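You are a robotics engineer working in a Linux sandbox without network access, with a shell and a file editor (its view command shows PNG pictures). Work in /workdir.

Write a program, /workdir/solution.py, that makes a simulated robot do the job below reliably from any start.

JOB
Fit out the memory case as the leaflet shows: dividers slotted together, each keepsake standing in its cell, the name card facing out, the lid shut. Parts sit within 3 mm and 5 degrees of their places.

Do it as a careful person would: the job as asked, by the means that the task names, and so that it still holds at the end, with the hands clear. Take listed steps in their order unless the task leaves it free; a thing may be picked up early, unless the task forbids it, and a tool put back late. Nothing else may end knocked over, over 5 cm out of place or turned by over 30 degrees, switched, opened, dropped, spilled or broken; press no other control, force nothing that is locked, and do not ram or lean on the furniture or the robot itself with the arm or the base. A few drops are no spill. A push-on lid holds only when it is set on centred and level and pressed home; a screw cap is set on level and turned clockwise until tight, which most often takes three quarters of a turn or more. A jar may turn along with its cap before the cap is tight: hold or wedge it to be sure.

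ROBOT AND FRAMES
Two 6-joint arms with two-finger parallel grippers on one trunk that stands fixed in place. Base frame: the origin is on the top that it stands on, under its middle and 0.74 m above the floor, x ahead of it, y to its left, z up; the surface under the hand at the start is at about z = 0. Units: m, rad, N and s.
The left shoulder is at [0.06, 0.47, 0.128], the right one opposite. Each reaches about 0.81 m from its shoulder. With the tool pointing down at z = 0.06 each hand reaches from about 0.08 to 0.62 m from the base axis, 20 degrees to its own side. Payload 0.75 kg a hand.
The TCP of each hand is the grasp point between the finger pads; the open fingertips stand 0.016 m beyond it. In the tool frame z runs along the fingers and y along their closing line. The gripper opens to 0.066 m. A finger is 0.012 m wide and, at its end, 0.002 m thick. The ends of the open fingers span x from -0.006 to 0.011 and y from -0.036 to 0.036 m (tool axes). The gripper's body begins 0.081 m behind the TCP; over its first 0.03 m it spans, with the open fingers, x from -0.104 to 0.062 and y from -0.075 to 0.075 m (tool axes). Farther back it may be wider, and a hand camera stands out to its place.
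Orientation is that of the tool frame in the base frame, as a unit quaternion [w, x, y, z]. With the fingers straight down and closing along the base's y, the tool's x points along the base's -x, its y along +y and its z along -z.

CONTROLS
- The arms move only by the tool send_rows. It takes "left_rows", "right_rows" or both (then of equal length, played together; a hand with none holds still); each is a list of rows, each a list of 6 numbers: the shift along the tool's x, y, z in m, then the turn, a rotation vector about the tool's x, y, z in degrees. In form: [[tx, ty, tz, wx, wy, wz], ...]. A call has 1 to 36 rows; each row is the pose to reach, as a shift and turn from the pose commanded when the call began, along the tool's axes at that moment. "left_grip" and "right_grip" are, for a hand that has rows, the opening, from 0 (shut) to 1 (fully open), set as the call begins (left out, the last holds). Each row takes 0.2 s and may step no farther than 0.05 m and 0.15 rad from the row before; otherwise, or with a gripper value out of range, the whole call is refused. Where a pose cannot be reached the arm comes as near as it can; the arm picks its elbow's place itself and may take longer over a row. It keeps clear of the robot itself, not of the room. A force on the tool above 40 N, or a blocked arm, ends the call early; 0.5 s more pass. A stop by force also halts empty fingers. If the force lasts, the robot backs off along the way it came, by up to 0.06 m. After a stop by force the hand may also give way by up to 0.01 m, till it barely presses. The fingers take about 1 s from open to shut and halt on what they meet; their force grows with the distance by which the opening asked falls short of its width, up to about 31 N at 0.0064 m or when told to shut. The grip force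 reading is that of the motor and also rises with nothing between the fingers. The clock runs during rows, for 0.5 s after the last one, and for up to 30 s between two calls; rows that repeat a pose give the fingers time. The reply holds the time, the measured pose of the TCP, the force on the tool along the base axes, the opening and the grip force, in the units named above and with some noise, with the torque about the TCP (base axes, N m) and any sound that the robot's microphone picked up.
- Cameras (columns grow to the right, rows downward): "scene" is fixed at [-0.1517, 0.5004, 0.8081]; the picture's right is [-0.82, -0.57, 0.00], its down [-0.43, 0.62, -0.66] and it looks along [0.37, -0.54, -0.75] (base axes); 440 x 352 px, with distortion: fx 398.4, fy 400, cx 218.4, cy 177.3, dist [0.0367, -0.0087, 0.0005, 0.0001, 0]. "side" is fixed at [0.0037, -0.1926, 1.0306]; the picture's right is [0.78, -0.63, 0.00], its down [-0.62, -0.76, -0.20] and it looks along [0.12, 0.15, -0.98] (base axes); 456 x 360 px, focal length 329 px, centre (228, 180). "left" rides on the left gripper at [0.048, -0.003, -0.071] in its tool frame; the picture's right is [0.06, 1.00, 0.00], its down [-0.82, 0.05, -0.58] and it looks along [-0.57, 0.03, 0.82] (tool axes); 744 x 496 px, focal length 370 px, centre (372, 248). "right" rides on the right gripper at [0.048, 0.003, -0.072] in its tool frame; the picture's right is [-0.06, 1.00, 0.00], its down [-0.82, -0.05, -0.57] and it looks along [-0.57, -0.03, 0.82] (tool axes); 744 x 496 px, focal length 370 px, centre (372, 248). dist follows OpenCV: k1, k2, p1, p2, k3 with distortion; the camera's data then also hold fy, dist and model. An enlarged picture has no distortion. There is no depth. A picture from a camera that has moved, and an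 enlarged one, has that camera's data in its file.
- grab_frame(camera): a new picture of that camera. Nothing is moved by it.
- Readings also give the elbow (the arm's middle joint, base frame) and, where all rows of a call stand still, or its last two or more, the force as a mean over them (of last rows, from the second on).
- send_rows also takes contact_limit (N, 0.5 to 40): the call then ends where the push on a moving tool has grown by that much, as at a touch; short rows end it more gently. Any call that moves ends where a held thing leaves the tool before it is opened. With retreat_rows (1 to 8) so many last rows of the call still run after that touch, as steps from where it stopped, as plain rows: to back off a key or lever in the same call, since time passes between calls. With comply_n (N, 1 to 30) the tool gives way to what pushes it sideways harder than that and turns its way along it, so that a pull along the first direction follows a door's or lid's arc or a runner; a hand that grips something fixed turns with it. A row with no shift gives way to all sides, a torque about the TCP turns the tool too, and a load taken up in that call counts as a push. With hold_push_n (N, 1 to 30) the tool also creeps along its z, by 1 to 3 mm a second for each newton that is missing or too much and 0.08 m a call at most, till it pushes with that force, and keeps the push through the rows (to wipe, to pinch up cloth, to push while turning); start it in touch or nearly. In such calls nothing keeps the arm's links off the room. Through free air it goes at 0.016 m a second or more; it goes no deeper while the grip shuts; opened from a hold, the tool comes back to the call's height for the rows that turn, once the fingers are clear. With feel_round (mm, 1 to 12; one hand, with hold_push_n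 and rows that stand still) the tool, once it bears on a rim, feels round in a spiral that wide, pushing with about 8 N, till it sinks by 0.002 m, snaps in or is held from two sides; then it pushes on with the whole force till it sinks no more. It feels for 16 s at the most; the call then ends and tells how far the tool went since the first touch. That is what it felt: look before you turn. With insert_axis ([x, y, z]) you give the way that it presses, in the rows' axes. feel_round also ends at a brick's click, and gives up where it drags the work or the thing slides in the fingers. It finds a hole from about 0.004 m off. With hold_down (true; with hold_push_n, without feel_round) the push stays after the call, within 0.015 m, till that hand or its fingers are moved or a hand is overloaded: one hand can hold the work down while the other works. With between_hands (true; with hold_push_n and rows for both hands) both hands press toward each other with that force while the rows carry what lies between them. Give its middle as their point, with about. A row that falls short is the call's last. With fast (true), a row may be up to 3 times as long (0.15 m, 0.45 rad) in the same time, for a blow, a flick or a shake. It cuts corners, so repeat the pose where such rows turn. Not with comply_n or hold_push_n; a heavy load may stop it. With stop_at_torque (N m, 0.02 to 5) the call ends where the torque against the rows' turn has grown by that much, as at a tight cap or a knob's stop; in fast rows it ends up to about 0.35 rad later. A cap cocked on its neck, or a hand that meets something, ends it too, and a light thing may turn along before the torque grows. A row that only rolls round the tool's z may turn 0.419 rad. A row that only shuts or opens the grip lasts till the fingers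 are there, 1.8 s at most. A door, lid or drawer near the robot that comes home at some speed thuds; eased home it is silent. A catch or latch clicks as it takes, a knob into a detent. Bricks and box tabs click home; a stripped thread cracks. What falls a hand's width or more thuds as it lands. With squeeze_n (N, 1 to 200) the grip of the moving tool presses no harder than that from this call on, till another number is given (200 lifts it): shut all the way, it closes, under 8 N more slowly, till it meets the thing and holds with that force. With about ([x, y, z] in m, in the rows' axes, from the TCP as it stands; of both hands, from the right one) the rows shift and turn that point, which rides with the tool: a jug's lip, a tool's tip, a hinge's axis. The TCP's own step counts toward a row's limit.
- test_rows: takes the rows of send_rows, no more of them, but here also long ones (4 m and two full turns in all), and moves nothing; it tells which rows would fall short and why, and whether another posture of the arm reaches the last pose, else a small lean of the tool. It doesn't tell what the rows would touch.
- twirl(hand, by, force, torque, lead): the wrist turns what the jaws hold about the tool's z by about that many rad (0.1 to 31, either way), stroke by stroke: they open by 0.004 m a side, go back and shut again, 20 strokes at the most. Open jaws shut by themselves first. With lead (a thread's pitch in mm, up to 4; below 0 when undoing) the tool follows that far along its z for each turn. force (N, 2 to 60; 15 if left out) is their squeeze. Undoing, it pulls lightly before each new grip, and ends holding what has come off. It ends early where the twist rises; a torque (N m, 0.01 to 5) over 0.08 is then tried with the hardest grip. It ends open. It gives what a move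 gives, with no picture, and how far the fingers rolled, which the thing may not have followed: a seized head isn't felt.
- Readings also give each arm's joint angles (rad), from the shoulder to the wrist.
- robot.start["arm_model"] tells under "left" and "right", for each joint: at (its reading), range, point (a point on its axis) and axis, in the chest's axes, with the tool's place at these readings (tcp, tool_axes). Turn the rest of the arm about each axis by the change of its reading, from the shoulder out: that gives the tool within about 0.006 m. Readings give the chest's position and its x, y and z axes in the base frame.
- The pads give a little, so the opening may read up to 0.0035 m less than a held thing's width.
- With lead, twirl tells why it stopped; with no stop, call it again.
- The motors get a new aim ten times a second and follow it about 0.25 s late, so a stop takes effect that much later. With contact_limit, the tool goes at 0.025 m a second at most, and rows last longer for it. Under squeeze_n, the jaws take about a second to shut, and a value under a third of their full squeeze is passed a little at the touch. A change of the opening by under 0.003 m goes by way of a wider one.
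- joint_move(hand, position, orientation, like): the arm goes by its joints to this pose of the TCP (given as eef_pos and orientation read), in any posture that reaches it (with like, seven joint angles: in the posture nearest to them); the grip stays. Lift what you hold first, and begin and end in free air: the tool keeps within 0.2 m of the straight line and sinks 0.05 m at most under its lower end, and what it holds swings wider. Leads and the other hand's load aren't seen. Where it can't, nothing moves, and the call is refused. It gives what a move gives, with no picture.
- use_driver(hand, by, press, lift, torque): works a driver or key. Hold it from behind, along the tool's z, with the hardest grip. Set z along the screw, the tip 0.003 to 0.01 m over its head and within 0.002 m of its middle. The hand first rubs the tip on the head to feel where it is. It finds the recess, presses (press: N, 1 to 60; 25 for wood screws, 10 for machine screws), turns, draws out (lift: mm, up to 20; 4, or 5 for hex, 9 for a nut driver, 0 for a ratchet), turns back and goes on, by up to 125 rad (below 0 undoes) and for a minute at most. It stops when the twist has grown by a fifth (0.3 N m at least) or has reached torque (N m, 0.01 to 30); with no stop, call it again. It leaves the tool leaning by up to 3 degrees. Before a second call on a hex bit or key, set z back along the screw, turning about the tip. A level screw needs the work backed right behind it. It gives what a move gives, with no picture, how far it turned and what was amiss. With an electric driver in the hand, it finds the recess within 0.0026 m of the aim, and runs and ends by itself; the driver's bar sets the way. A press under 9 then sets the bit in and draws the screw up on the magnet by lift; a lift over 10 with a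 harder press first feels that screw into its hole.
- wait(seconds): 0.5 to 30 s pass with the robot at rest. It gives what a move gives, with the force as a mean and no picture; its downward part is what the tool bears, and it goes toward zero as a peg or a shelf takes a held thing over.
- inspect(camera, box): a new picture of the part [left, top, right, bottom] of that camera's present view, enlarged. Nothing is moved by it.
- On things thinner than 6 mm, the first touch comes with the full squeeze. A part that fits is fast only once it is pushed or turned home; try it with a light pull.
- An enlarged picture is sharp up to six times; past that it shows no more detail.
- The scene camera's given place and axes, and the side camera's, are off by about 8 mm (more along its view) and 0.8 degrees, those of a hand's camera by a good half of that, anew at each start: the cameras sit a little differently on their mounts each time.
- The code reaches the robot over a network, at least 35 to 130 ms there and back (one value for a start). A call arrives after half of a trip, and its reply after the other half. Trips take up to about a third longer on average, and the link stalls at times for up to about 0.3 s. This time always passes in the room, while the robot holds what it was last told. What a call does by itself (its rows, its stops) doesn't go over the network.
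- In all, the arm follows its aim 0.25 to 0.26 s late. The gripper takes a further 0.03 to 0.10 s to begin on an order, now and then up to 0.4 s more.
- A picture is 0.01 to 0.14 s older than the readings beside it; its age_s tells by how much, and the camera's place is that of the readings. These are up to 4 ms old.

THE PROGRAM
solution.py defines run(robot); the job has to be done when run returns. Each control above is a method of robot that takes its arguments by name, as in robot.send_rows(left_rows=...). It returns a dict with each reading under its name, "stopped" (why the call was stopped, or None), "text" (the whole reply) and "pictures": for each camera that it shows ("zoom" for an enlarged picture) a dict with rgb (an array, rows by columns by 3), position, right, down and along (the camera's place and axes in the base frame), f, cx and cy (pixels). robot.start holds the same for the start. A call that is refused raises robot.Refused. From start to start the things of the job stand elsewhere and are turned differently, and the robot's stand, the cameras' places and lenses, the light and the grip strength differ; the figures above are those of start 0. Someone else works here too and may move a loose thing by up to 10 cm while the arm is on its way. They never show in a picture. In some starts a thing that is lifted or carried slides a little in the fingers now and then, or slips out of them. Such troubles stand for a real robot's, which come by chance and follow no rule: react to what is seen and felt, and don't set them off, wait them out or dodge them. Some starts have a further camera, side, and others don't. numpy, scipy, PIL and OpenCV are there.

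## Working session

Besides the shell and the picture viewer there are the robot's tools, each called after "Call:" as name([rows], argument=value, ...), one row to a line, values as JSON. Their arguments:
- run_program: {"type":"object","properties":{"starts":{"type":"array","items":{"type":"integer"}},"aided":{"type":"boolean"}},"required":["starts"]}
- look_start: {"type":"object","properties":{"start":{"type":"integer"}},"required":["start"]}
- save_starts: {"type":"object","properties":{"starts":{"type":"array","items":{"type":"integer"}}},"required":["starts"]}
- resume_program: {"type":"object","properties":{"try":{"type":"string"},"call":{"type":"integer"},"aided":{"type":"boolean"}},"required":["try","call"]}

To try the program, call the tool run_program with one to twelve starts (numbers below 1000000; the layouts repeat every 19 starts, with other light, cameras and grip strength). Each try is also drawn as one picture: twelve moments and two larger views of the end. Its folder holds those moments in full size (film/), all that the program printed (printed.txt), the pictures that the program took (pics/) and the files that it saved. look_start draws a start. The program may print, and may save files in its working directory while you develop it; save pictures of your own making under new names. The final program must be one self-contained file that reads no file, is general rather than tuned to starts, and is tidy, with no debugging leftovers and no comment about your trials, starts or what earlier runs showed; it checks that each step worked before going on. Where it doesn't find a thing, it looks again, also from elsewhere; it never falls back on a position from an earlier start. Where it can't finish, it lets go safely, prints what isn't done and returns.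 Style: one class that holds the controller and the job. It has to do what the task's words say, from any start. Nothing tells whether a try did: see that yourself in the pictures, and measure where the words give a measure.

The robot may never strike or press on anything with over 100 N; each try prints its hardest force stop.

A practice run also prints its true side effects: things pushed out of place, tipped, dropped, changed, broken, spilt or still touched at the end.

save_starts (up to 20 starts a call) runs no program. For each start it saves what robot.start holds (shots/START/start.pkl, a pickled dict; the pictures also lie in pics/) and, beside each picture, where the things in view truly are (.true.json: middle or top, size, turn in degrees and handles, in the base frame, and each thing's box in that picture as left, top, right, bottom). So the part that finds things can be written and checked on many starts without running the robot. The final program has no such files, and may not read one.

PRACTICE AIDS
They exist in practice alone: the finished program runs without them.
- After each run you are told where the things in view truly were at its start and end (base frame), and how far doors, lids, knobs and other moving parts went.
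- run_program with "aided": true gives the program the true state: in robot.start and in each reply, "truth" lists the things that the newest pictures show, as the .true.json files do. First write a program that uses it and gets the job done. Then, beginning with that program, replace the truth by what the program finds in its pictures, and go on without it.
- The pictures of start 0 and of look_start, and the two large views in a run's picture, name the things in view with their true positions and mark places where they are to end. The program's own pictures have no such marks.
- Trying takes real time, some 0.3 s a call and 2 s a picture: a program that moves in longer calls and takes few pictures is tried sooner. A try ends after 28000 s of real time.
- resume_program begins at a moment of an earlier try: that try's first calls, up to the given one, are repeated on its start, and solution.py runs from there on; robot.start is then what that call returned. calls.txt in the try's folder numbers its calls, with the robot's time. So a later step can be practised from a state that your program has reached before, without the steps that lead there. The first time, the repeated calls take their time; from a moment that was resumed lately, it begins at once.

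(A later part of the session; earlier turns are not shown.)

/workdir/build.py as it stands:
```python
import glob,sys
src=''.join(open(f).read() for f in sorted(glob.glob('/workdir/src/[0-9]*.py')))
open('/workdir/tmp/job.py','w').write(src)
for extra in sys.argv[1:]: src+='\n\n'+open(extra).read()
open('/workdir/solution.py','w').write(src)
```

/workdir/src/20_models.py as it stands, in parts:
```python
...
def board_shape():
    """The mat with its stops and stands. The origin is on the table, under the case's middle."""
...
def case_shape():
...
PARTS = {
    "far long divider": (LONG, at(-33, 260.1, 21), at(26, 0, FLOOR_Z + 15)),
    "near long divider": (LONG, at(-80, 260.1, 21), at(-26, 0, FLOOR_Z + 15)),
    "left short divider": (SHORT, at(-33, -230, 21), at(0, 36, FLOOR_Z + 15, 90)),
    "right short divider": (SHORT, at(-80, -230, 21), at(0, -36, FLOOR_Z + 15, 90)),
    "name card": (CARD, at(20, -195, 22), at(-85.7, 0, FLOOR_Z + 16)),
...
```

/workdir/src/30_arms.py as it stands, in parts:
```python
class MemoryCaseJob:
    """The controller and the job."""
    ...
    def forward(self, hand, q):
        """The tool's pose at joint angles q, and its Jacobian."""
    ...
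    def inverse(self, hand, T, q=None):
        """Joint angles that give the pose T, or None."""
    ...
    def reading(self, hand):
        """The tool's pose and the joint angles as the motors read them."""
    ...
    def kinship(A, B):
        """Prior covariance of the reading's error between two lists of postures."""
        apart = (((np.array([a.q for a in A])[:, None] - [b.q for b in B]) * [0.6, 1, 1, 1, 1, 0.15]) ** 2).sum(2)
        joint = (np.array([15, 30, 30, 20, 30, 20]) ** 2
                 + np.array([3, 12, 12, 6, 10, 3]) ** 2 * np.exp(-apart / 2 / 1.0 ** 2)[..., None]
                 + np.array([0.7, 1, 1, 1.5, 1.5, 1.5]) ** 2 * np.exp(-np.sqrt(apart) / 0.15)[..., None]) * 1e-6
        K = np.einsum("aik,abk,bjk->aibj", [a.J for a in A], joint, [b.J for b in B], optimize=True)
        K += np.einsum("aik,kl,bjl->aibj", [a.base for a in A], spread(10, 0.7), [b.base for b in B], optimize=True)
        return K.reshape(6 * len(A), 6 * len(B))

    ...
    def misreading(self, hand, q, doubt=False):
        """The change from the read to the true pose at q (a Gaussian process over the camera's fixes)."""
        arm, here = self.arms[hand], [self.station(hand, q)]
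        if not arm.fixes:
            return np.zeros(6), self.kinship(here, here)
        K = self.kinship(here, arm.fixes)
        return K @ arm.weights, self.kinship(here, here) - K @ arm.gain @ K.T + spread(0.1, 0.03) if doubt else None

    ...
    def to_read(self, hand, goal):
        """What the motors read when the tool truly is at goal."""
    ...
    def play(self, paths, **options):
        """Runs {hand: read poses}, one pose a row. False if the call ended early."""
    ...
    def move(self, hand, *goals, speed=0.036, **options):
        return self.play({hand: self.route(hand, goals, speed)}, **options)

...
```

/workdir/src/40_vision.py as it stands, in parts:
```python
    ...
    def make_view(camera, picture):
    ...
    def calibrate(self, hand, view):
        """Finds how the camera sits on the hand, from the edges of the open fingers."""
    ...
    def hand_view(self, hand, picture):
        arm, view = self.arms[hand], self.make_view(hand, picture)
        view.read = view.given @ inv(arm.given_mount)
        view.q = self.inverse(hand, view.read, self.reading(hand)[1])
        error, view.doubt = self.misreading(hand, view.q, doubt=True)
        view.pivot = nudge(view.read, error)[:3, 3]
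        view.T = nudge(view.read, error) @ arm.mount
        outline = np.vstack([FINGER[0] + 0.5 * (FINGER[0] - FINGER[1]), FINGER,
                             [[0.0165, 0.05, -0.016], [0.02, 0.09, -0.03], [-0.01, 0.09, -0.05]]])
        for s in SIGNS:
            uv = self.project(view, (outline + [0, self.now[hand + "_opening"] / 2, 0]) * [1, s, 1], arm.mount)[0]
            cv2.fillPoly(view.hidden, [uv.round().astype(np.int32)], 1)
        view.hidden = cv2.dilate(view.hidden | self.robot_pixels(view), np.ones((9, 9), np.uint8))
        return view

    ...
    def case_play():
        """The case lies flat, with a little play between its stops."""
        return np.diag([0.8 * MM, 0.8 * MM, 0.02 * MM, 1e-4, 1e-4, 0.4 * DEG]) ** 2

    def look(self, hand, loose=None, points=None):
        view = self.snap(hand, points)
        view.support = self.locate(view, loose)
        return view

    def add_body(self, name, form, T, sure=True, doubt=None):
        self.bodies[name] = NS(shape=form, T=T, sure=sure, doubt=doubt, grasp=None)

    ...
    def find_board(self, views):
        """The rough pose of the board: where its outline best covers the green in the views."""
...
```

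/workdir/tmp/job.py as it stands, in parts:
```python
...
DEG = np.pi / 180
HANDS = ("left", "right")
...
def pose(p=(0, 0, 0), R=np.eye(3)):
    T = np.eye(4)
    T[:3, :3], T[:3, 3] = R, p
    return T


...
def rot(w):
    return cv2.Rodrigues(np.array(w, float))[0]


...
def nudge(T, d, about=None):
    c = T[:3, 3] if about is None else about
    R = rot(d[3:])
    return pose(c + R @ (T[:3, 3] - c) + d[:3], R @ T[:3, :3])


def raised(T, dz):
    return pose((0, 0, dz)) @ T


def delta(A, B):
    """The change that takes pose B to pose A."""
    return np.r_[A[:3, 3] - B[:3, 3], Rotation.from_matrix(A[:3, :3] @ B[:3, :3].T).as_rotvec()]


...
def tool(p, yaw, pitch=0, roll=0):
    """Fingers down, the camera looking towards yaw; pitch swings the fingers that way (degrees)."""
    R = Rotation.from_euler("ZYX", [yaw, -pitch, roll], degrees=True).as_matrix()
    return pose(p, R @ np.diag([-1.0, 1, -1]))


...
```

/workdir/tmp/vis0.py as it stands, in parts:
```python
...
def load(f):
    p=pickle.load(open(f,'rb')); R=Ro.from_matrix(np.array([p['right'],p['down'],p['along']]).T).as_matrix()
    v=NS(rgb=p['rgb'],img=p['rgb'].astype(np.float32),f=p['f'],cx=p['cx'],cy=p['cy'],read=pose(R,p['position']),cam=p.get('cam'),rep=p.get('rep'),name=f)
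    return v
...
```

View /workdir/tmp/a.png

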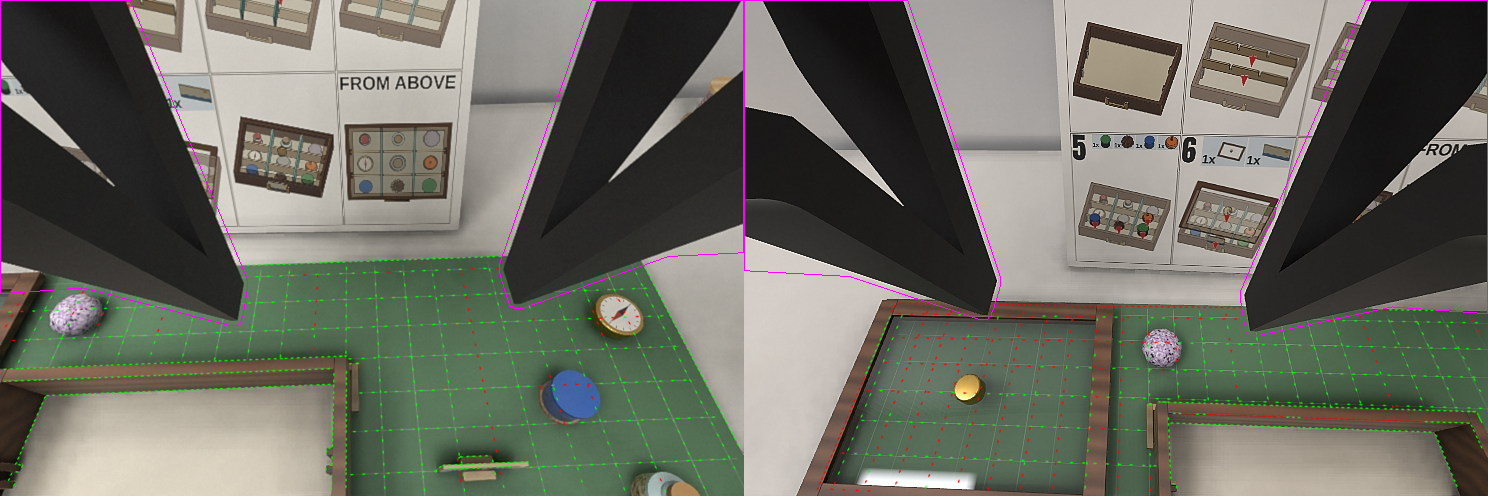

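```bash
cd /workdir && sed -i 's/\[a.base for a in A\], spread(10, 0.7)/[a.base for a in A], spread(15, 1.2)/' src/30_arms.py && sed -i 's/\[\[0.0165, 0.05, -0.016\], \[0.02, 0.09, -0.03\], \[-0.01, 0.09, -0.05\]\]/[[0.0172, 0.02, -0.026], [0.018, 0.07, -0.03], [-0.01, 0.07, -0.05]]/' src/40_vision.py && cat > tmp/dev.py <<'E'
import pickle, os, time, traceback
np.set_printoptions(precision=2, suppress=True, linewidth=200)
def mm(d): d = np.asarray(d); return np.r_[d[:3] * 1000, d[3:] / DEG].round(2)
def draw(v, label=''):
    im = np.clip(v.rgb[..., ::-1], 0, 255).astype(np.uint8).copy()
    cs, _ = cv2.findContours(v.hidden, cv2.RETR_LIST, cv2.CHAIN_APPROX_NONE); cv2.drawContours(im, cs, -1, (255, 0, 255), 1)
    S = getattr(v, 'samples', None)
    if S is not None:
        for p, t, ok in zip(S.uv, S.tangent, S.found):
            cv2.line(im, tuple((((p - t) + .5) * 16 - 8).astype(int)), tuple((((p + t) + .5) * 16 - 8).astype(int)), (0, 255, 0) if ok else (0, 0, 255), 1, cv2.LINE_AA, 4)
    for P, c in getattr(v, 'marks', []):
        cv2.polylines(im, [(np.asarray(P) * 16).astype(np.int32)], True, c, 1, cv2.LINE_AA, 4)
    im = np.ascontiguousarray(im[::-1, ::-1]) if v.camera in HANDS else im
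    cv2.putText(im, label, (4, 14), 0, .5, (0, 255, 255), 1)
    return im
class Counter:
    def __init__(s, robot): s.r = robot; s.start = robot.start; s.n = 0; s.Refused = robot.Refused; s.log = []
    def __getattr__(s, k):
        def f(**a):
            s.n += 1; r = getattr(s.r, k)(**a)
            if k == 'send_rows' and (r['stopped'] or 'out of reach' in r['text']):
                print(f'   [call {s.n} ended early: {r["stopped"]}', *[l for l in r['text'].split('\n') if 'reach' in l], ']')
            snd = [l for l in r['text'].split('\n') if 'sound' in l.lower() or 'heard' in l.lower()]
            if snd: print(f'   [call {s.n}]', snd)
            s.log.append((s.n, k, a, {x: y for x, y in r.items() if x != 'pictures'}))
            return r
        return f
class Dev(MemoryCaseJob):
    nv = 0; last = None
    def __init__(s, robot):
        super().__init__(Counter(robot)); s.t0 = time.time(); s.fixlog = []
    def flush(s):
        v = s.last
        if v is None: return
        cv2.imwrite(f'v{v.number:03d}.jpg', draw(v, f'{v.number} {v.camera} call {v.call} {getattr(s, "stage", "")}'), [1, 92])
        s.last = None
    def hand_view(s, hand, picture):
        s.flush(); v = super().hand_view(hand, picture); s.nv += 1; v.number = s.nv; v.call = s.robot.n; s.last = v
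        d = dict(vars(v)); d['rgb'] = cv2.imencode('.png', v.rgb.astype(np.uint8))[1]; d['hidden'] = cv2.imencode('.png', v.hidden)[1]
        pickle.dump((d, s.state()), open(f'v{v.number:03d}.pkl', 'wb'))
        return v
    def learn(s, hand, q, error, cov):
        s.fixlog.append((hand, q, error, cov, s.misreading(hand, q, True), s.arms[hand].aim, s.nv, s.arms[hand].held)); super().learn(hand, q, error, cov)
    def state(s):
        d = {k: v for k, v in vars(s).items() if k not in ('robot', 'last', 'fixlog', 'bodies', 'arms', 'now', 't0')}
        d['now'] = {k: v for k, v in s.now.items() if k != 'pictures'}
        d['bodies'] = {n: {k: v for k, v in vars(b).items() if k != 'shape'} for n, b in s.bodies.items()}
        d['arms'] = {h: {k: v for k, v in vars(a).items() if k != 'gain'} for h, a in s.arms.items()}
        return d
    def finish(s):
        s.flush(); pickle.dump((s.fixlog, s.robot.log), open('log.pkl', 'wb'))
        print('calls', s.robot.n, 'views', s.nv, 'robot time', s.now['time'], 'real', round(time.time() - s.t0))
def run(robot):
    pickle.dump(robot.start, open('start.pkl', 'wb'))
    j = Dev(robot)
    try: main(j)
    except Exception: print(traceback.format_exc())
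    j.finish()
E
cat > tmp/e1.py <<'E'
def main(j):
    st=j.robot.start
    print([j.calibrate(h,j.make_view(h,st['pictures'][h])) for h in HANDS])
    V=[j.hand_view(c,p) if c in HANDS else j.make_view(c,p) for c,p in st['pictures'].items()]
    B=j.find_board(V)
    j.add_body('board',board_shape(),B); j.add_body('case',case_shape(),B,doubt=j.case_play())
    for n,(f,a,b) in PARTS.items(): j.add_body(n,f,B@a)
    j.move('right',tool([.25,-.35,.2],30))
    h='left'; arm=j.arms[h]
    j.move(h,B@tool([0,.08,.16],-90)); j.look(h)
    G0=B@tool([.026,0,.075],-90)
    j.move(h,G0); v=j.look(h); print(v.support)
    rng=np.random.default_rng(1); out=[]
    def ends(e): return np.array([e[0]-e[5]*.105,e[0]+e[5]*.105,e[1],e[2],e[3]*.105])*1000
    for trial in range(24):
        mode=trial%4
        G=j.to_read(h,nudge(G0,rng.uniform(-1,1,6)*[.002,.002,.002,.01,.01,.01]))
        rec=[]
        for it in range(4):
            T,q=j.reading(h); e=delta(G,T); aim=nudge(arm.aim,e*(1 if it<2 else .7))
            qa=j.inverse(h,aim,q)
            if mode==0: rows=[aim]
            elif mode==1: rows=[nudge(aim,np.array([0,0,0,0,0,.03])),aim,aim]
            elif mode==2:
                o=j.forward(h,qa+np.array([.014,-.022,.022,.02,.02,.025]))[0]; rows=[o,o,aim,aim]
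            else:
                rows=[j.forward(h,qa+np.array([.014,-.022,.022,.02,.02,.025])*a)[0] for a in(1,-.85,.7,-.55,.4,-.25,0)]
            j.play({h:rows}); T,q=j.reading(h); e=delta(G,T); rec.append(ends(e)); out.append((mode,it,e,qa-q))
        j.look(h); f=j.fixlog[-1]
        print(mode,*[np.round(r,1) for r in rec],'| fix',mm(f[2]))
    pickle.dump(out,open('servo.pkl','wb'))
E
python3 build.py tmp/dev.py tmp/e1.py
```

```text
(no output)
```

Call:
run_program(starts=[0,1])

```text
start 0: the program ran to its end; ended at 149 s after 125 calls; force stops 0; side effects: none; picture: runs/008_start0/film.png
truly, at the start (base frame, m): long divider middle [0.185, 0.245, 0.021], turned -90.0 degrees; short divider middle [0.185, -0.245, 0.021], turned -90.0 degrees; long divider middle [0.232, 0.245, 0.021], turned -90.0 degrees; short divider middle [0.232, -0.245, 0.021], turned -90.0 degrees; model lighthouse middle [0.137, -0.149, 0.018], turned 13.0 degrees; little sand jar middle [0.265, -0.319, 0.022], turned 72.0 degrees; sea urchin shell middle [0.402, 0.091, 0.017], turned -29.0 degrees; pocket compass middle [0.384, -0.34, 0.013], turned 33.0 degrees; beach pebble middle [0.138, 0.045, 0.012], turned 6.0 degrees; model buoy middle [0.163, -0.35, 0.021], turned 86.0 degrees; kite string reel middle [0.324, -0.279, 0.019], turned 2.0 degrees; larch cone middle [0.238, -0.383, 0.022], turned -100.0 degrees; green-topped film tub middle [0.064, 0.143, 0.015], turned -105.0 degrees; glazed lid middle [0.358, 0.25, 0.021], turned -90.0 degrees; seaside name card middle [0.285, -0.21, 0.022], turned -90.0 degrees; memory case middle [0.262, -0.015, 0.028], turned -90.0 degrees
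truly, at the end (base frame, m): long divider middle [0.185, 0.245, 0.021], turned -90.0 degrees; short divider middle [0.185, -0.245, 0.021], turned -90.0 degrees; long divider middle [0.232, 0.245, 0.021], turned -90.0 degrees; short divider middle [0.232, -0.245, 0.021], turned -90.0 degrees; model lighthouse middle [0.137, -0.149, 0.018], turned 13.0 degrees; little sand jar middle [0.265, -0.319, 0.022], turned 72.0 degrees; sea urchin shell middle [0.402, 0.091, 0.017], turned -29.0 degrees; pocket compass middle [0.384, -0.34, 0.013], turned 33.0 degrees; beach pebble middle [0.138, 0.045, 0.012], turned 6.0 degrees; model buoy middle [0.163, -0.35, 0.021], turned 86.0 degrees; kite string reel middle [0.324, -0.279, 0.019], turned 2.0 degrees; larch cone middle [0.238, -0.383, 0.022], turned -100.0 degrees; green-topped film tub middle [0.064, 0.143, 0.015], turned -105.0 degrees; glazed lid middle [0.358, 0.25, 0.021], turned -90.0 degrees; seaside name card middle [0.285, -0.21, 0.022], turned -90.0 degrees; memory case middle [0.262, -0.015, 0.028], turned -90.0 degrees
0.46]
0 [-0.8 -1.1 -1.3  7.1 -1. ] [-0.2 -0.8 -2.2  4.3 -1.4] [ 0.6 -0.2 -0.1  0.  -0.1] [ 0.3  0.6  0.4  0.3 -0.3] | fix [-3.97 -2.96 -2.89  0.76 -0.7   0.45]
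1 [ 2.8  1.7  0.4 -7.1  1. ] [ 0.5  1.8  1.  -6.   1.2] [ 0.7  0.6  0.2 -0.7  0. ] [-0.7 -1.1  0.7 -0.7  0.3] | fix [-3.59 -2.91 -2.83  0.74 -0.7   0.49]
2 [ 0.5  1.  -1.1  1.8 -0.5] [ 1.   1.7  0.2  2.4 -0.1] [-2.4 -2.4  0.6 -3.3  0.4] [ 0.7  0.2  1.1 -1.6 -0.1] | fix [-3.34 -2.87 -2.6   0.75 -0.67  0.48]
3 [-2.8 -2.   0.9  7.3 -0.2] [ 0.1  0.3 -0.6 -0.2 -0.2] [ 0.6  0.7 -1.1 -0.5 -0.2] [-1.4 -1.1 -0.9 -2.1  0.3] | fix [-3.94 -2.81 -2.95  0.77 -0.68  0.47]
0 [ 2.9  4.4  0.8 -2.8 -0.1] [-0.4 -1.   1.4 -3.   1.1] [ 0.1 -0.6  0.6 -1.6  0.7] [ 0.6 -0.  -1.2  1.1 -0.5] | fix [-3.93 -2.72 -2.8   0.74 -0.69  0.48]
1 [-1.2 -2.2  1.7  2.4  0.6] [-1.1 -1.5 -1.5  2.6 -1. ] [-0.7 -1.3 -1.6  2.5 -1.1] [-0.3 -1.7 -1.   2.2 -0.8] | fix [-3.99 -2.67 -2.95  0.77 -0.68  0.45]
2 [ 3.7  6.8  0.7 -2.2  0.7] [-0.6 -0.9  0.9 -4.6  0.3] [-1.1 -1.6  0.3  0.   0.6] [ 0.8  0.3 -0.2 -1.5  0. ] | fix [-3.66 -2.85 -2.74  0.75 -0.7   0.46]
3 [-3.8 -2.6 -0.6  0.9 -0.4] [0.8 0.3 1.7 4.7 0.5] [ 1.   1.  -0.3  1.8 -0.5] [-0.3 -0.3 -0.5 -0.3 -0.2] | fix [-3.81 -2.74 -2.84  0.77 -0.7   0.46]
0 [-2.6 -2.8  0.1 -0.5  0.7] [ 0.7  0.7 -0.6 -0.4 -0.4] [ 1.3  1.2 -1.2 -0.5 -0.6] [ 0.  -0.1  1.  -1.4  0.5] | fix [-3.85 -2.85 -3.    0.8  -0.7   0.46]
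1 [ 3.4  3.4  1.2  0.2 -0.2] [ 0.5 -0.3  0.3  0.2  0.2] [-0.8  0.1 -0.8  0.1 -0. ] [-1.6 -1.3 -0.2  0.1  0.2] | fix [-3.97 -2.51 -2.61  0.78 -0.69  0.47]
2 [ 3.4  3.  -1.3  1.  -0.7] [-0.6 -0.9 -0.4 -1.6  0.4] [ 0.3 -0.   0.8 -3.8  0.5] [ 0.6  0.2  0.1 -1.6  0.1] | fix [-3.8  -2.89 -2.82  0.76 -0.71  0.48]
3 [-3.  -1.7  0.6  0.7  0.1] [-1.9 -1.1  0.1  1.1 -0.2] [-0.4 -1.   0.3  5.3  0.1] [ 1.   1.1 -0.6  1.3 -0.8] | fix [-3.71 -2.79 -2.91  0.76 -0.68  0.46]
0 [ 1.   0.7  1.9  2.9 -0.4] [0.4 0.2 0.2 0.3 0. ] [0.2 0.1 0.  0.2 0. ] [-0.  -0.2 -0.1  0.1  0. ] | fix [-3.96 -2.86 -2.7   0.75 -0.7   0.45]
1 [-3.3 -4.4 -0.9 -1.8  0.9] [ 0.5 -0.6 -1.8 -2.1 -0.2] [-0.3 -0.  -0.4 -2.   0.5] [ 1.   0.9 -1.2 -2.2 -0.1] | fix [-3.86 -2.76 -2.79  0.78 -0.68  0.48]
2 [ 2.3  4.3  1.  -3.3  0.1] [-0.9 -0.6  0.8  0.9  0.4] [ 1.1  0.3  0.3  0.6 -0.4] [-0.6 -0.3  0.8  1.4  0.2] | fix [-3.8  -2.6  -2.79  0.77 -0.69  0.48]
3 [-2.1 -1.9 -1.2  3.9 -0.7] [-0.2 -0.2  1.4  1.1  0.2] [ 0.5  0.6  0.2 -2.2  0.3] [-0.8 -0.2  0.6 -1.2  0.4] | fix [-3.75 -2.63 -2.7   0.77 -0.69  0.46]
calls 125 views 28 robot time 149.0 real 162

start 1: the program ran to its end; ended at 150 s after 125 calls; force stops 0; side effects: none; picture: runs/008_start1/film.png
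truly, at the start (base frame, m): long divider middle [0.185, 0.245, 0.021], turned -90.0 degrees; short divider middle [0.185, -0.245, 0.021], turned -90.0 degrees; long divider middle [0.232, 0.245, 0.021], turned -90.0 degrees; short divider middle [0.232, -0.245, 0.021], turned -90.0 degrees; model lighthouse middle [0.287, -0.309, 0.022], turned -104.0 degrees; little sand jar middle [0.045, -0.159, 0.016], turned 151.0 degrees; sea urchin shell middle [0.339, -0.173, 0.017], turned 20.0 degrees; pocket compass middle [0.439, -0.18, 0.013], turned -63.0 degrees; beach pebble middle [0.412, -0.056, 0.016], turned -110.0 degrees; model buoy middle [0.448, -0.247, 0.021], turned -68.0 degrees; kite string reel middle [0.341, -0.245, 0.019], turned 14.0 degrees; larch cone middle [0.421, -0.342, 0.022], turned -21.0 degrees; green-topped film tub middle [0.09, 0.063, 0.015], turned -133.0 degrees; glazed lid middle [0.358, 0.25, 0.021], turned -90.0 degrees; seaside name card middle [0.285, -0.21, 0.022], turned -90.0 degrees; memory case middle [0.262, -0.015, 0.028], turned -90.0 degrees
truly, at the end (base frame, m): long divider middle [0.185, 0.245, 0.021], turned -90.0 degrees; short divider middle [0.185, -0.245, 0.021], turned -90.0 degrees; long divider middle [0.232, 0.245, 0.021], turned -90.0 degrees; short divider middle [0.232, -0.245, 0.021], turned -90.0 degrees; model lighthouse middle [0.287, -0.309, 0.022], turned -104.0 degrees; little sand jar middle [0.045, -0.159, 0.016], turned 151.0 degrees; sea urchin shell middle [0.339, -0.173, 0.017], turned 20.0 degrees; pocket compass middle [0.439, -0.18, 0.013], turned -63.0 degrees; beach pebble middle [0.412, -0.056, 0.016], turned -110.0 degrees; model buoy middle [0.448, -0.247, 0.021], turned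 -68.0 degrees; kite string reel middle [0.341, -0.245, 0.019], turned 14.0 degrees; larch cone middle [0.421, -0.342, 0.022], turned -21.0 degrees; green-topped film tub middle [0.09, 0.063, 0.015], turned -133.0 degrees; glazed lid middle [0.358, 0.25, 0.021], turned -90.0 degrees; seaside name card middle [0.285, -0.21, 0.022], turned -90.0 degrees; memory case middle [0.262, -0.015, 0.028], turned -90.0 degrees
0.8 -0.2 -0.3 -0.2] | fix [ -7.9  -14.77   0.1   -1.14  -0.74   1.  ]
1 [ 2.5  2.6  0.1 -4.5  1.3] [ 1.7  1.5  1.6 -6.5  0.9] [-0.5  0.8  2.3 -4.4  1.3] [ 0.3  0.   0.1 -1.1 -0.2] | fix [ -7.97 -14.66   0.24  -1.14  -0.76   1.04]
2 [ 1.   1.7 -0.8  4.1 -0.8] [ 0.9  0.3 -0.3 -0.1 -0.5] [-2.1 -2.1  0.3  0.3  0.5] [-0.3 -0.3 -0.3 -0.  -0.2] | fix [ -8.11 -14.64   0.13  -1.1   -0.77   1.  ]
3 [-3.2 -3.9  0.6  4.7  0. ] [-1.1 -0.2 -0.5  0.8  0.1] [ 2.3  2.   0.6 -2.2  0.4] [ 1.8  2.2 -0.7 -4.1 -0.4] | fix [ -7.91 -14.7    0.11  -1.13  -0.74   1.  ]
0 [-0.7 -0.3  2.3 -5.4  0.9] [ 0.1  0.4  2.1 -1.5  0.8] [ 0.4 -0.4  0.5  0.1  0.5] [ 0.7  0.1 -0.9  2.1  0. ] | fix [ -7.92 -14.49   0.08  -1.09  -0.72   1.02]
1 [ 0.7  0.4 -2.5  2.7 -1.4] [-0.4 -0.4 -0.7  0.2 -0.5] [-1.2 -1.9  1.   0.3  0.4] [-1.8 -1.3  1.1  0.6  0.4] | fix [ -7.93 -14.73   0.27  -1.09  -0.74   1.01]
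2 [ 4.1  4.8 -1.7  0.8 -1. ] [ 0.3 -0.1 -0.2 -0.4  0.3] [-0.5 -0.9 -1.1 -1.9  0. ] [ 1.1  0.7  0.3 -0.2 -0.4] | fix [ -7.97 -14.62   0.34  -1.12  -0.73   1.  ]
3 [-4.4 -3.3  1.   1.4  0.7] [-2.6 -3.3 -0.2  2.4 -0. ] [ 2.1  1.3  1.1  3.  -0.3] [ 0.3  1.  -0.3 -1.1 -0.3] | fix [ -8.17 -14.75   0.36  -1.11  -0.75   1.01]
0 [ 0.1  0.3 -0.2 -1.4  0.3] [ 0.1  0.3 -0.2 -1.3  0.3] [-0.2 -0.   0.3 -1.3  0.6] [ 0.2 -0.9 -1.2 -1.6 -0.3] | fix [ -7.98 -14.46   0.2   -1.12  -0.75   1.  ]
1 [ 2.3  1.3  0.9  0.5 -0.3] [0.4 0.9 0.9 0.6 0.2] [-0.6 -0.3  1.3  0.7  0.4] [-0.1  0.3  0.3  2.7  0. ] | fix [ -8.23 -14.65   0.18  -1.11  -0.72   1.02]
2 [ 1.4  2.5 -2.8 -0.1 -1. ] [-1.1 -1.2  0.2 -1.5  0.8] [ 1.1  0.7  0.5 -2.1  0.1] [ 0.7  0.4  0.2 -1.  -0.2] | fix [ -8.   -14.63   0.22  -1.13  -0.73   0.98]
3 [-3.7 -3.4 -0.2  0.9  0.3] [-1.2 -1.8  1.3  0.6  0.2] [ 0.8  0.2 -0.3  3.1 -0.7] [ 0.2  1.7  0.5  2.7 -0.3] | fix [ -8.01 -14.82   0.16  -1.11  -0.74   1.02]
0 [ 0.3  1.3  1.1  3.  -0.2] [1.  0.3 0.4 0.1 0.1] [ 0.7 -0.   0.2  0.1  0.1] [ 0.6 -0.2  0.1 -0.   0.1] | fix [ -7.86 -14.61   0.17  -1.13  -0.75   1.  ]
1 [-2.5 -3.5 -3.2 -2.2 -0.3] [-2.4 -4.3 -0.8 -4.5  0.7] [-0.3 -1.3  1.3 -4.2  1.1] [ 0.   0.3  1.4 -3.6  1.1] | fix [ -8.09 -14.68   0.19  -1.13  -0.74   1.01]
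2 [ 5.7  7.4 -0.4  2.9 -1.6] [-1.7 -1.2 -1.7  2.6 -0.6] [2.1 2.6 0.3 0.9 0.1] [-0.6 -0.9 -0.6 -1.7  0.2] | fix [ -8.02 -14.66   0.25  -1.1   -0.75   1.02]
3 [-3.8 -3.8  0.8  1.9 -0. ] [ 0.2  0.9 -0.6  3.8 -0.2] [-0.8 -1.5  0.4 -2.6  0.4] [ 1.4  2.   1.8 -2.9  0.7] | fix [ -8.05 -14.64   0.21  -1.11  -0.74   1.01]
calls 125 views 28 robot time 150.2 real 162
```

```bash
cd /workdir; cat > tmp/t2.py <<'E'
from dbg import *
run=sys.argv[1]; h='left'
st=pickle.load(open(f'runs/{run}/start.pkl','rb')); fl,L=pickle.load(open(f'runs/{run}/log.pkl','rb'))
j=MemoryCaseJob(NS(start=st)); aim=j.arms[h].aim; q0=None
f=lambda v:' '.join(f'{x:6.1f}' for x in v)
for n,k,a,r in L[:int(sys.argv[2])]:
    if k!='send_rows' or h+'_rows' not in a: continue
    d=np.array(a[h+'_rows'][-1]); aim=aim@pose(d[:3],rot(d[3:]*DEG)); j.now=r; T,q=j.reading(h); qa=j.inverse(h,aim,q)
    if n<5: q0=qa; continue
    print(n,len(a[h+'_rows']),f'{r["time"]:6.1f}',f((qa-q0)*1000),'|',f((q-q0)*1000),'|',f((qa-q)*1000),'|',f(mm(delta(aim,T))[:3]),'|',f(r[h+'_ft_force']))
E
python3 tmp/t2.py 008_start0 70
```

```text
6 1   11.0   -2.3    4.5    2.8    0.5   -6.1   -8.8 |    4.9   -2.2   -0.3   -6.3   -2.2    2.3 |   -7.1    6.8    3.1    6.9   -3.9  -11.2 |    2.1    1.3   -4.5 |   -1.1    1.0    1.7
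7 1   11.8   -2.3    5.8   10.9   -0.6   -4.6   -6.6 |    4.5   -1.7    2.9   -5.5   -3.5    1.1 |   -6.8    7.5    8.0    4.9   -1.1   -7.7 |    1.5    3.1   -6.4 |   -0.7   -0.2    2.7
8 1   12.6   -2.1    6.3   14.3   -1.9   -2.6   -4.2 |    4.2   -0.8    5.3   -5.8   -2.9    1.0 |   -6.3    7.1    9.1    3.9    0.2   -5.1 |    1.2    3.5   -6.5 |    0.1   -2.1    3.7
9 1   13.3   -1.7    6.1   16.2   -3.0   -1.2   -1.7 |    4.2   -0.8    8.0   -6.9   -3.1    0.3 |   -5.9    6.9    8.2    3.9    1.9   -2.0 |    0.9    3.5   -6.1 |    1.1   -1.9    2.4
11 3   15.0   -7.4    3.9   13.8   12.8   -6.7   -3.8 |   -3.1    0.5    8.7    6.5   -3.1    4.0 |   -4.3    3.5    5.1    6.3   -3.5   -7.8 |    0.6    1.1   -3.4 |   -1.9    4.2    0.4
12 3   16.2   -5.8    0.5   10.8   15.2  -12.2   -9.3 |   -3.1    1.1    8.8   10.0   -7.3   -2.6 |   -2.7   -0.7    2.0    5.2   -5.0   -6.8 |    0.6   -0.3   -0.2 |   -1.5    2.6    0.3
13 3   17.4   -4.7   -2.4    8.6   14.4  -13.3   -8.6 |   -3.3    1.0    8.9    7.7   -7.6    0.4 |   -1.3   -3.4   -0.3    6.7   -5.7   -9.0 |    0.1   -1.5    2.0 |   -4.3    9.0   -0.8
14 3   18.6   -3.4   -5.1    6.2   15.2  -14.1   -9.9 |   -3.3    1.7    7.3    8.6   -7.5   -0.8 |   -0.1   -6.7   -1.1    6.6   -6.6   -9.1 |   -0.3   -2.3    4.0 |   -2.2    3.0   -0.7
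16 4   20.4    6.0  -16.9   20.3    0.4  -22.1   -3.9 |   13.2  -16.5   18.8   -5.5  -12.7    5.6 |   -7.2   -0.4    1.5    5.9   -9.4   -9.5 |    3.1   -0.2   -0.2 |   -4.5   11.7   -1.7
17 4   21.8   -1.1  -10.6   22.8   -0.3  -24.9   -4.2 |    2.7  -16.4   32.3   -5.7  -23.4    2.5 |   -3.7    5.9   -9.5    5.4   -1.5   -6.7 |    1.9   -1.7   -0.3 |   -4.6    5.3   -0.3
18 4   23.2    1.3   -6.2   15.2   -0.7  -19.4   -2.2 |    9.0   -9.1   18.2   -6.1   -8.9    9.2 |   -7.6    2.9   -3.0    5.4  -10.5  -11.4 |    3.9   -1.1   -0.6 |   -5.7   11.8   -1.6
19 4   24.5   -0.7   -7.0   17.5   -0.7  -24.1   -4.9 |    2.4   -9.4   18.4   -1.2  -15.2    2.1 |   -3.1    2.4   -0.8    0.5   -8.9   -7.0 |    2.2   -1.0   -1.0 |   -6.4   11.3   -1.4
21 7   27.1    2.7   -1.4    3.2    2.3  -13.3    8.9 |    4.8    2.2    3.0   -4.0  -15.4    9.8 |   -2.1   -3.6    0.2    6.3    2.1   -0.9 |   -0.2    0.2    1.9 |    3.8   -7.2    1.0
22 7   29.0    3.7   -7.4    4.1    8.2   -2.3   15.0 |    4.9    2.6    1.2    2.8   -3.4   16.5 |   -1.1  -10.0    2.9    5.5    1.0   -1.5 |   -0.6    0.2    4.5 |    2.2   -5.2    0.6
23 7   31.0    4.4  -11.8    5.9    7.7   -3.0   14.5 |    7.6    1.8    3.5    2.0   -1.4   18.1 |   -3.2  -13.6    2.5    5.6   -1.7   -3.6 |    0.7   -0.1    6.6 |    3.9   -8.8    0.3
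24 7   33.0    3.1  -15.6    6.1    7.6   -5.1   12.9 |    2.1   -4.2   -0.4    3.2   -3.4   14.8 |    1.0  -11.4    6.5    4.4   -1.7   -1.9 |   -1.6    0.0    4.2 |    1.9   -4.8    1.0
26 1   34.5    2.4  -18.6   19.4    0.6  -14.5   10.1 |    2.6   -4.6   -0.0   -0.0   -5.4   10.9 |   -0.2  -13.9   19.5    0.6   -9.1   -0.9 |   -1.0    2.0    1.7 |    3.0   -8.1    0.7
27 1   35.2    1.2  -21.0   32.2   -3.2  -21.9   11.2 |    2.9   -4.8   18.2   -4.0  -19.1   11.3 |   -1.7  -16.2   13.9    0.8   -2.7   -0.1 |   -0.2    2.1    4.5 |    4.3   -9.6    1.1
28 1   36.0    0.2  -22.6   28.4   -3.1  -17.4   11.7 |    2.9   -5.3   18.7   -5.0  -17.8   11.3 |   -2.8  -17.3    9.6    1.9    0.4    0.4 |    0.3    1.9    6.4 |    4.7   -9.4   -0.7
29 1   36.8   -0.9  -23.8   24.1   -2.3  -13.9   12.2 |    2.6   -5.5   19.0   -4.6   -8.9   11.2 |   -3.5  -18.3    5.1    2.3   -5.0    1.0 |    1.6    0.0    8.3 |    0.2   -1.8   -1.3
31 3   38.5    1.7   -7.5  -15.2    1.9   10.2   15.4 |    2.3   -6.0  -14.1   -3.4   13.5   21.8 |   -0.6   -1.5   -1.1    5.3   -3.3   -6.4 |   -0.2   -1.2    1.1 |   -5.5   10.9   -2.9
32 3   39.7    4.4    9.2  -21.4    5.0   12.0    7.9 |    2.6   10.2  -26.7   -2.5   21.9   17.6 |    1.8   -1.0    5.3    7.5   -9.8   -9.7 |   -1.9   -1.8   -1.0 |   -5.3   12.5   -2.0
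33 3   40.9    6.2    9.6  -17.1    6.6    7.5    5.5 |    2.8   11.2  -27.9    1.4   16.2    7.6 |    3.4   -1.6   10.9    5.1   -8.7   -2.1 |   -2.9   -0.5   -2.4 |   -2.5    3.9    0.3
34 3   42.0    7.8    9.3  -11.9    5.3    6.9   10.1 |    4.2   11.4  -25.7   -1.5   13.3   18.3 |    3.6   -2.1   13.8    6.8   -6.3   -8.1 |   -3.8    0.3   -3.0 |    2.7   -4.0    2.3
36 4   43.9    7.8  -12.5   33.9   13.3  -22.6    2.5 |   10.9   -2.9   32.8   11.8  -22.5    7.6 |   -3.0   -9.6    1.2    1.5   -0.2   -5.1 |    1.3    0.3    4.8 |   -0.3    0.5   -1.1
37 4   45.3    1.2  -20.2   21.5    8.0  -16.6    5.7 |    6.9  -16.5   16.3    6.4   -1.8   13.6 |   -5.8   -3.7    5.2    1.6  -14.9   -7.9 |    3.3   -0.5    0.4 |   -6.3   10.7   -1.1
38 4   46.6   -0.8  -16.2   24.7    8.2  -27.1    3.8 |    6.6  -17.1   25.1    1.6  -18.2   13.7 |   -7.4    0.9   -0.4    6.6   -8.8   -9.9 |    3.2   -0.5   -0.3 |   -6.1    9.5   -0.6
39 4   48.0   -2.4  -11.8   21.7   11.6  -25.9    1.8 |    2.6   -9.2   15.3    8.2  -13.0    8.2 |   -5.0   -2.6    6.4    3.4  -12.9   -6.4 |    2.4   -0.2   -0.5 |   -6.2   11.0   -0.4
41 7   50.4   -1.1    0.4   -3.1    3.6   -6.4    3.3 |    0.7    0.1   -2.6   -2.5   -8.7    3.8 |   -1.8    0.3   -0.6    6.1    2.3   -0.4 |   -0.3    0.2    0.0 |   -1.4    2.1    0.9
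42 7   52.4    2.0    3.4  -10.2    6.3    8.8    9.3 |    1.8    4.1  -11.8    0.8   12.7   13.0 |    0.2   -0.7    1.7    5.4   -3.9   -3.7 |   -0.9   -0.9   -0.1 |   -2.8    5.0   -0.3
43 7   54.3    3.5    2.7   -8.7    5.8    4.6    7.0 |    3.9    5.5   -9.1    2.2    6.7    8.1 |   -0.5   -2.8    0.4    3.7   -2.1   -1.1 |   -0.2   -0.6    1.4 |   -1.6    2.9   -0.7
44 7   56.3    3.4    1.0   -9.1    4.5    4.5    8.0 |    4.2    5.4  -10.7   -0.6    3.7    7.0 |   -0.7   -4.5    1.7    5.1    0.8    1.1 |   -0.7    0.1    1.9 |    0.7    1.2   -0.3
46 1   57.7    7.2  -11.7   12.9   -3.2   -0.7   16.9 |    4.4    4.8   13.5   -5.9   -3.6   13.7 |    2.8  -16.4   -0.6    2.7    2.9    3.2 |   -1.6   -1.3    9.0 |    3.9   -6.2   -1.8
47 1   58.4   10.7  -23.1    9.7   -5.6    1.7   19.0 |    4.5    1.4   10.3   -6.1    6.4   15.2 |    6.2  -24.4   -0.6    0.5   -4.7    3.8 |   -2.1   -3.5   13.3 |    2.6   -3.0   -3.2
48 1   59.2   13.1  -28.7    9.8   -7.2   -3.7   19.4 |    7.4   -6.1    9.5   -6.5    1.3   18.7 |    5.6  -22.6    0.3   -0.7   -5.0    0.7 |   -1.8   -3.0   12.0 |    2.9   -5.0   -2.0
49 1   60.0   13.4  -29.4   11.1   -8.4   -5.7   17.4 |   10.9   -6.0   10.1  -13.8   -1.1   18.1 |    2.5  -23.4    1.0    5.4   -4.6   -0.7 |   -1.4   -2.6   12.3 |    3.8   -6.6   -1.5
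51 3   61.6    8.2  -12.0  -23.7    9.3   18.4    5.4 |   11.1   -6.6  -16.2    0.4   20.0   16.4 |   -2.9   -5.3   -7.5    8.9   -1.6  -11.1 |    0.8   -2.1    5.2 |   -3.4    6.8   -3.2
52 3   62.8    2.9    5.7  -31.9   12.6   21.6   -5.3 |    8.7   -2.0  -20.9    3.2   19.8    2.4 |   -5.8    7.7  -10.9    9.5    1.8   -7.7 |    2.0   -1.1   -0.9 |   -5.2   11.8   -1.5
53 3   64.0    0.9   15.0  -34.6   12.9   24.0   -2.9 |    5.4   11.9  -28.2    8.1   27.8    5.3 |   -4.5    3.1   -6.4    4.8   -3.8   -8.2 |    2.3   -1.3    0.2 |   -6.0   12.3   -1.9
54 3   65.1    1.2   14.5  -32.1    9.7   20.7   -2.6 |    5.2   12.0  -28.3    2.6   22.3    7.4 |   -4.1    2.5   -3.8    7.2   -1.6  -10.1 |    1.2   -0.7   -0.2 |   -3.4    6.3   -0.2
56 4   67.0    1.4   13.6  -25.2   11.3   15.7   -8.7 |    3.9   12.7  -18.2    9.3   19.9   -3.0 |   -2.5    0.9   -7.0    1.9   -4.1   -5.7 |    1.9   -1.8    1.6 |   -4.3   10.1   -1.6
57 4   68.4    2.9   11.9  -28.4    6.0   13.1   -4.3 |    8.3   11.6  -14.4    3.1   10.5    1.0 |   -5.4    0.3  -14.0    2.9    2.6   -5.4 |    3.3   -1.5    4.0 |   -3.2    6.9   -2.5
58 4   69.7    0.9   11.6  -33.5    6.7   17.9   -4.0 |    1.3   13.5  -36.9    5.9   27.0   -2.6 |   -0.3   -1.9    3.4    0.7   -9.1   -1.5 |    0.5   -1.0    0.0 |   -3.4    7.1   -0.6
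59 4   71.1    3.9    9.9  -22.6    5.4   11.1   -1.3 |    8.3   13.7  -31.5    0.7   24.5    7.7 |   -4.4   -3.9    8.9    4.7  -13.5   -8.9 |    1.7   -0.1   -0.6 |   -6.1   12.2   -1.0
61 7   73.5    4.4   -5.5    8.2   -6.0   -6.0    2.0 |    6.0   12.9   -2.3  -12.0   -3.6    4.3 |   -1.6  -18.4   10.5    6.0   -2.4   -2.3 |   -0.8    0.8    6.8 |    4.9   -8.8   -0.5
62 7   75.4    7.3  -19.8    9.2   -4.7    5.3    8.8 |    9.3   -3.1    1.3  -12.1    8.6   10.8 |   -2.0  -16.6    8.0    7.4   -3.3   -2.0 |   -0.6    0.3    6.6 |    3.3   -8.3    0.0
63 7   77.4    7.0  -18.9    8.1   -3.6    4.4    9.0 |    8.7   -5.6    4.9   -9.6    8.5   10.4 |   -1.7  -13.2    3.2    6.0   -4.1   -1.4 |    0.0   -0.7    6.1 |    0.3    0.2   -1.9
64 7   79.4    7.2  -16.2    4.4   -4.3    3.6    9.4 |    6.5   -8.3    4.2  -11.9    4.9    7.5 |    0.6   -7.9    0.2    7.6   -1.3    1.9 |   -1.4   -1.3    4.2 |    1.1   -2.8    0.1
66 1   80.6   -0.8  -11.0    5.5   14.9  -10.3    8.7 |    5.9   -8.1    4.6    5.4   -3.1    7.4 |   -6.7   -2.9    0.8    9.4   -7.2    1.3 |    2.2   -0.5    1.4 |   -2.5    4.1   -0.6
67 1   81.3   -8.2   -5.7    5.6   16.7  -15.9    8.0 |   -1.3   -8.4    5.0    6.6  -15.3    9.6 |   -6.9    2.7    0.6   10.1   -0.7   -1.6 |    1.5    0.8   -1.6 |   -1.6    3.3   -0.1
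68 1   82.1   -8.3   -1.8    5.4   17.1  -11.3    6.1 |   -2.9   -5.7    4.6   11.3  -10.9    8.2 |   -5.4    3.9    0.8    5.8   -0.4   -2.1 |    1.5    1.0   -2.3 |   -3.4    6.6    1.2
69 1   82.9   -7.3    0.2    5.5   14.3   -9.7    5.1 |   -3.8   -1.0    5.2   12.3   -3.5    7.0 |   -3.6    1.2    0.3    2.0   -6.2   -1.9 |    1.9   -0.3   -0.7 |   -5.4   11.2   -0.8
```

```bash
cd /workdir && cat > tmp/e2.py <<'E'
def main(j):
    h='left'; arm=j.arms[h]
    j.move('right',tool([.25,-.35,.2],30))
    G0=tool([.291,-.015,.075],-90)
    j.move(h,raised(G0,.05),G0)
    rng=np.random.default_rng(1); out=[]
    edge=np.array([[-.005,-.018,-.008,.001,-.007,-.007],[.004,.005,.011,.007,.001,.002]])
    def ends(e): return np.array([e[0]-e[5]*.105,e[0]+e[5]*.105,e[1],e[2],e[3]*.105])*1000
    for trial in range(45):
        mode=trial%3
        G=nudge(G0,rng.uniform(-1,1,6)*[.003,.003,.003,.01,.01,.01]); qg=j.inverse(h,G); rec=[]
        for it in range(4):
            T,q=j.reading(h); dq=qg-q; s=np.clip(dq/.0015,-1,1)
            off=edge.mean(0)+s*(edge[1]-edge[0])/2
            F=lambda a:j.forward(h,q+off+a*dq)[0]
            rows=[[F(1)],[F(0),F(.5),F(1),F(1)],[F(0),F(.33),F(.66),F(.9),F(1),F(1),F(1),F(1)]][mode]
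            j.play({h:rows}); T,q2=j.reading(h); e=delta(G,T); rec.append(ends(e)); qa=q+off+dq; out.append((mode,it,q,qa,q2,qg))
            for k in range(6):
                if abs(dq[k])>.0015:
                    moved=(q2-q)[k]*s[k]>.001; i=int(s[k]>0)
                    if moved: edge[i,k]+=.35*((qa-q2)[k]-edge[i,k])
                    else: edge[i,k]+=.35*dq[k]
        print(mode,*[np.round(r,1) for r in rec])
    print(edge*1000)
    pickle.dump(out,open('servo.pkl','wb'))
E
python3 build.py tmp/dev.py tmp/e2.py
```

```text
(no output)
```

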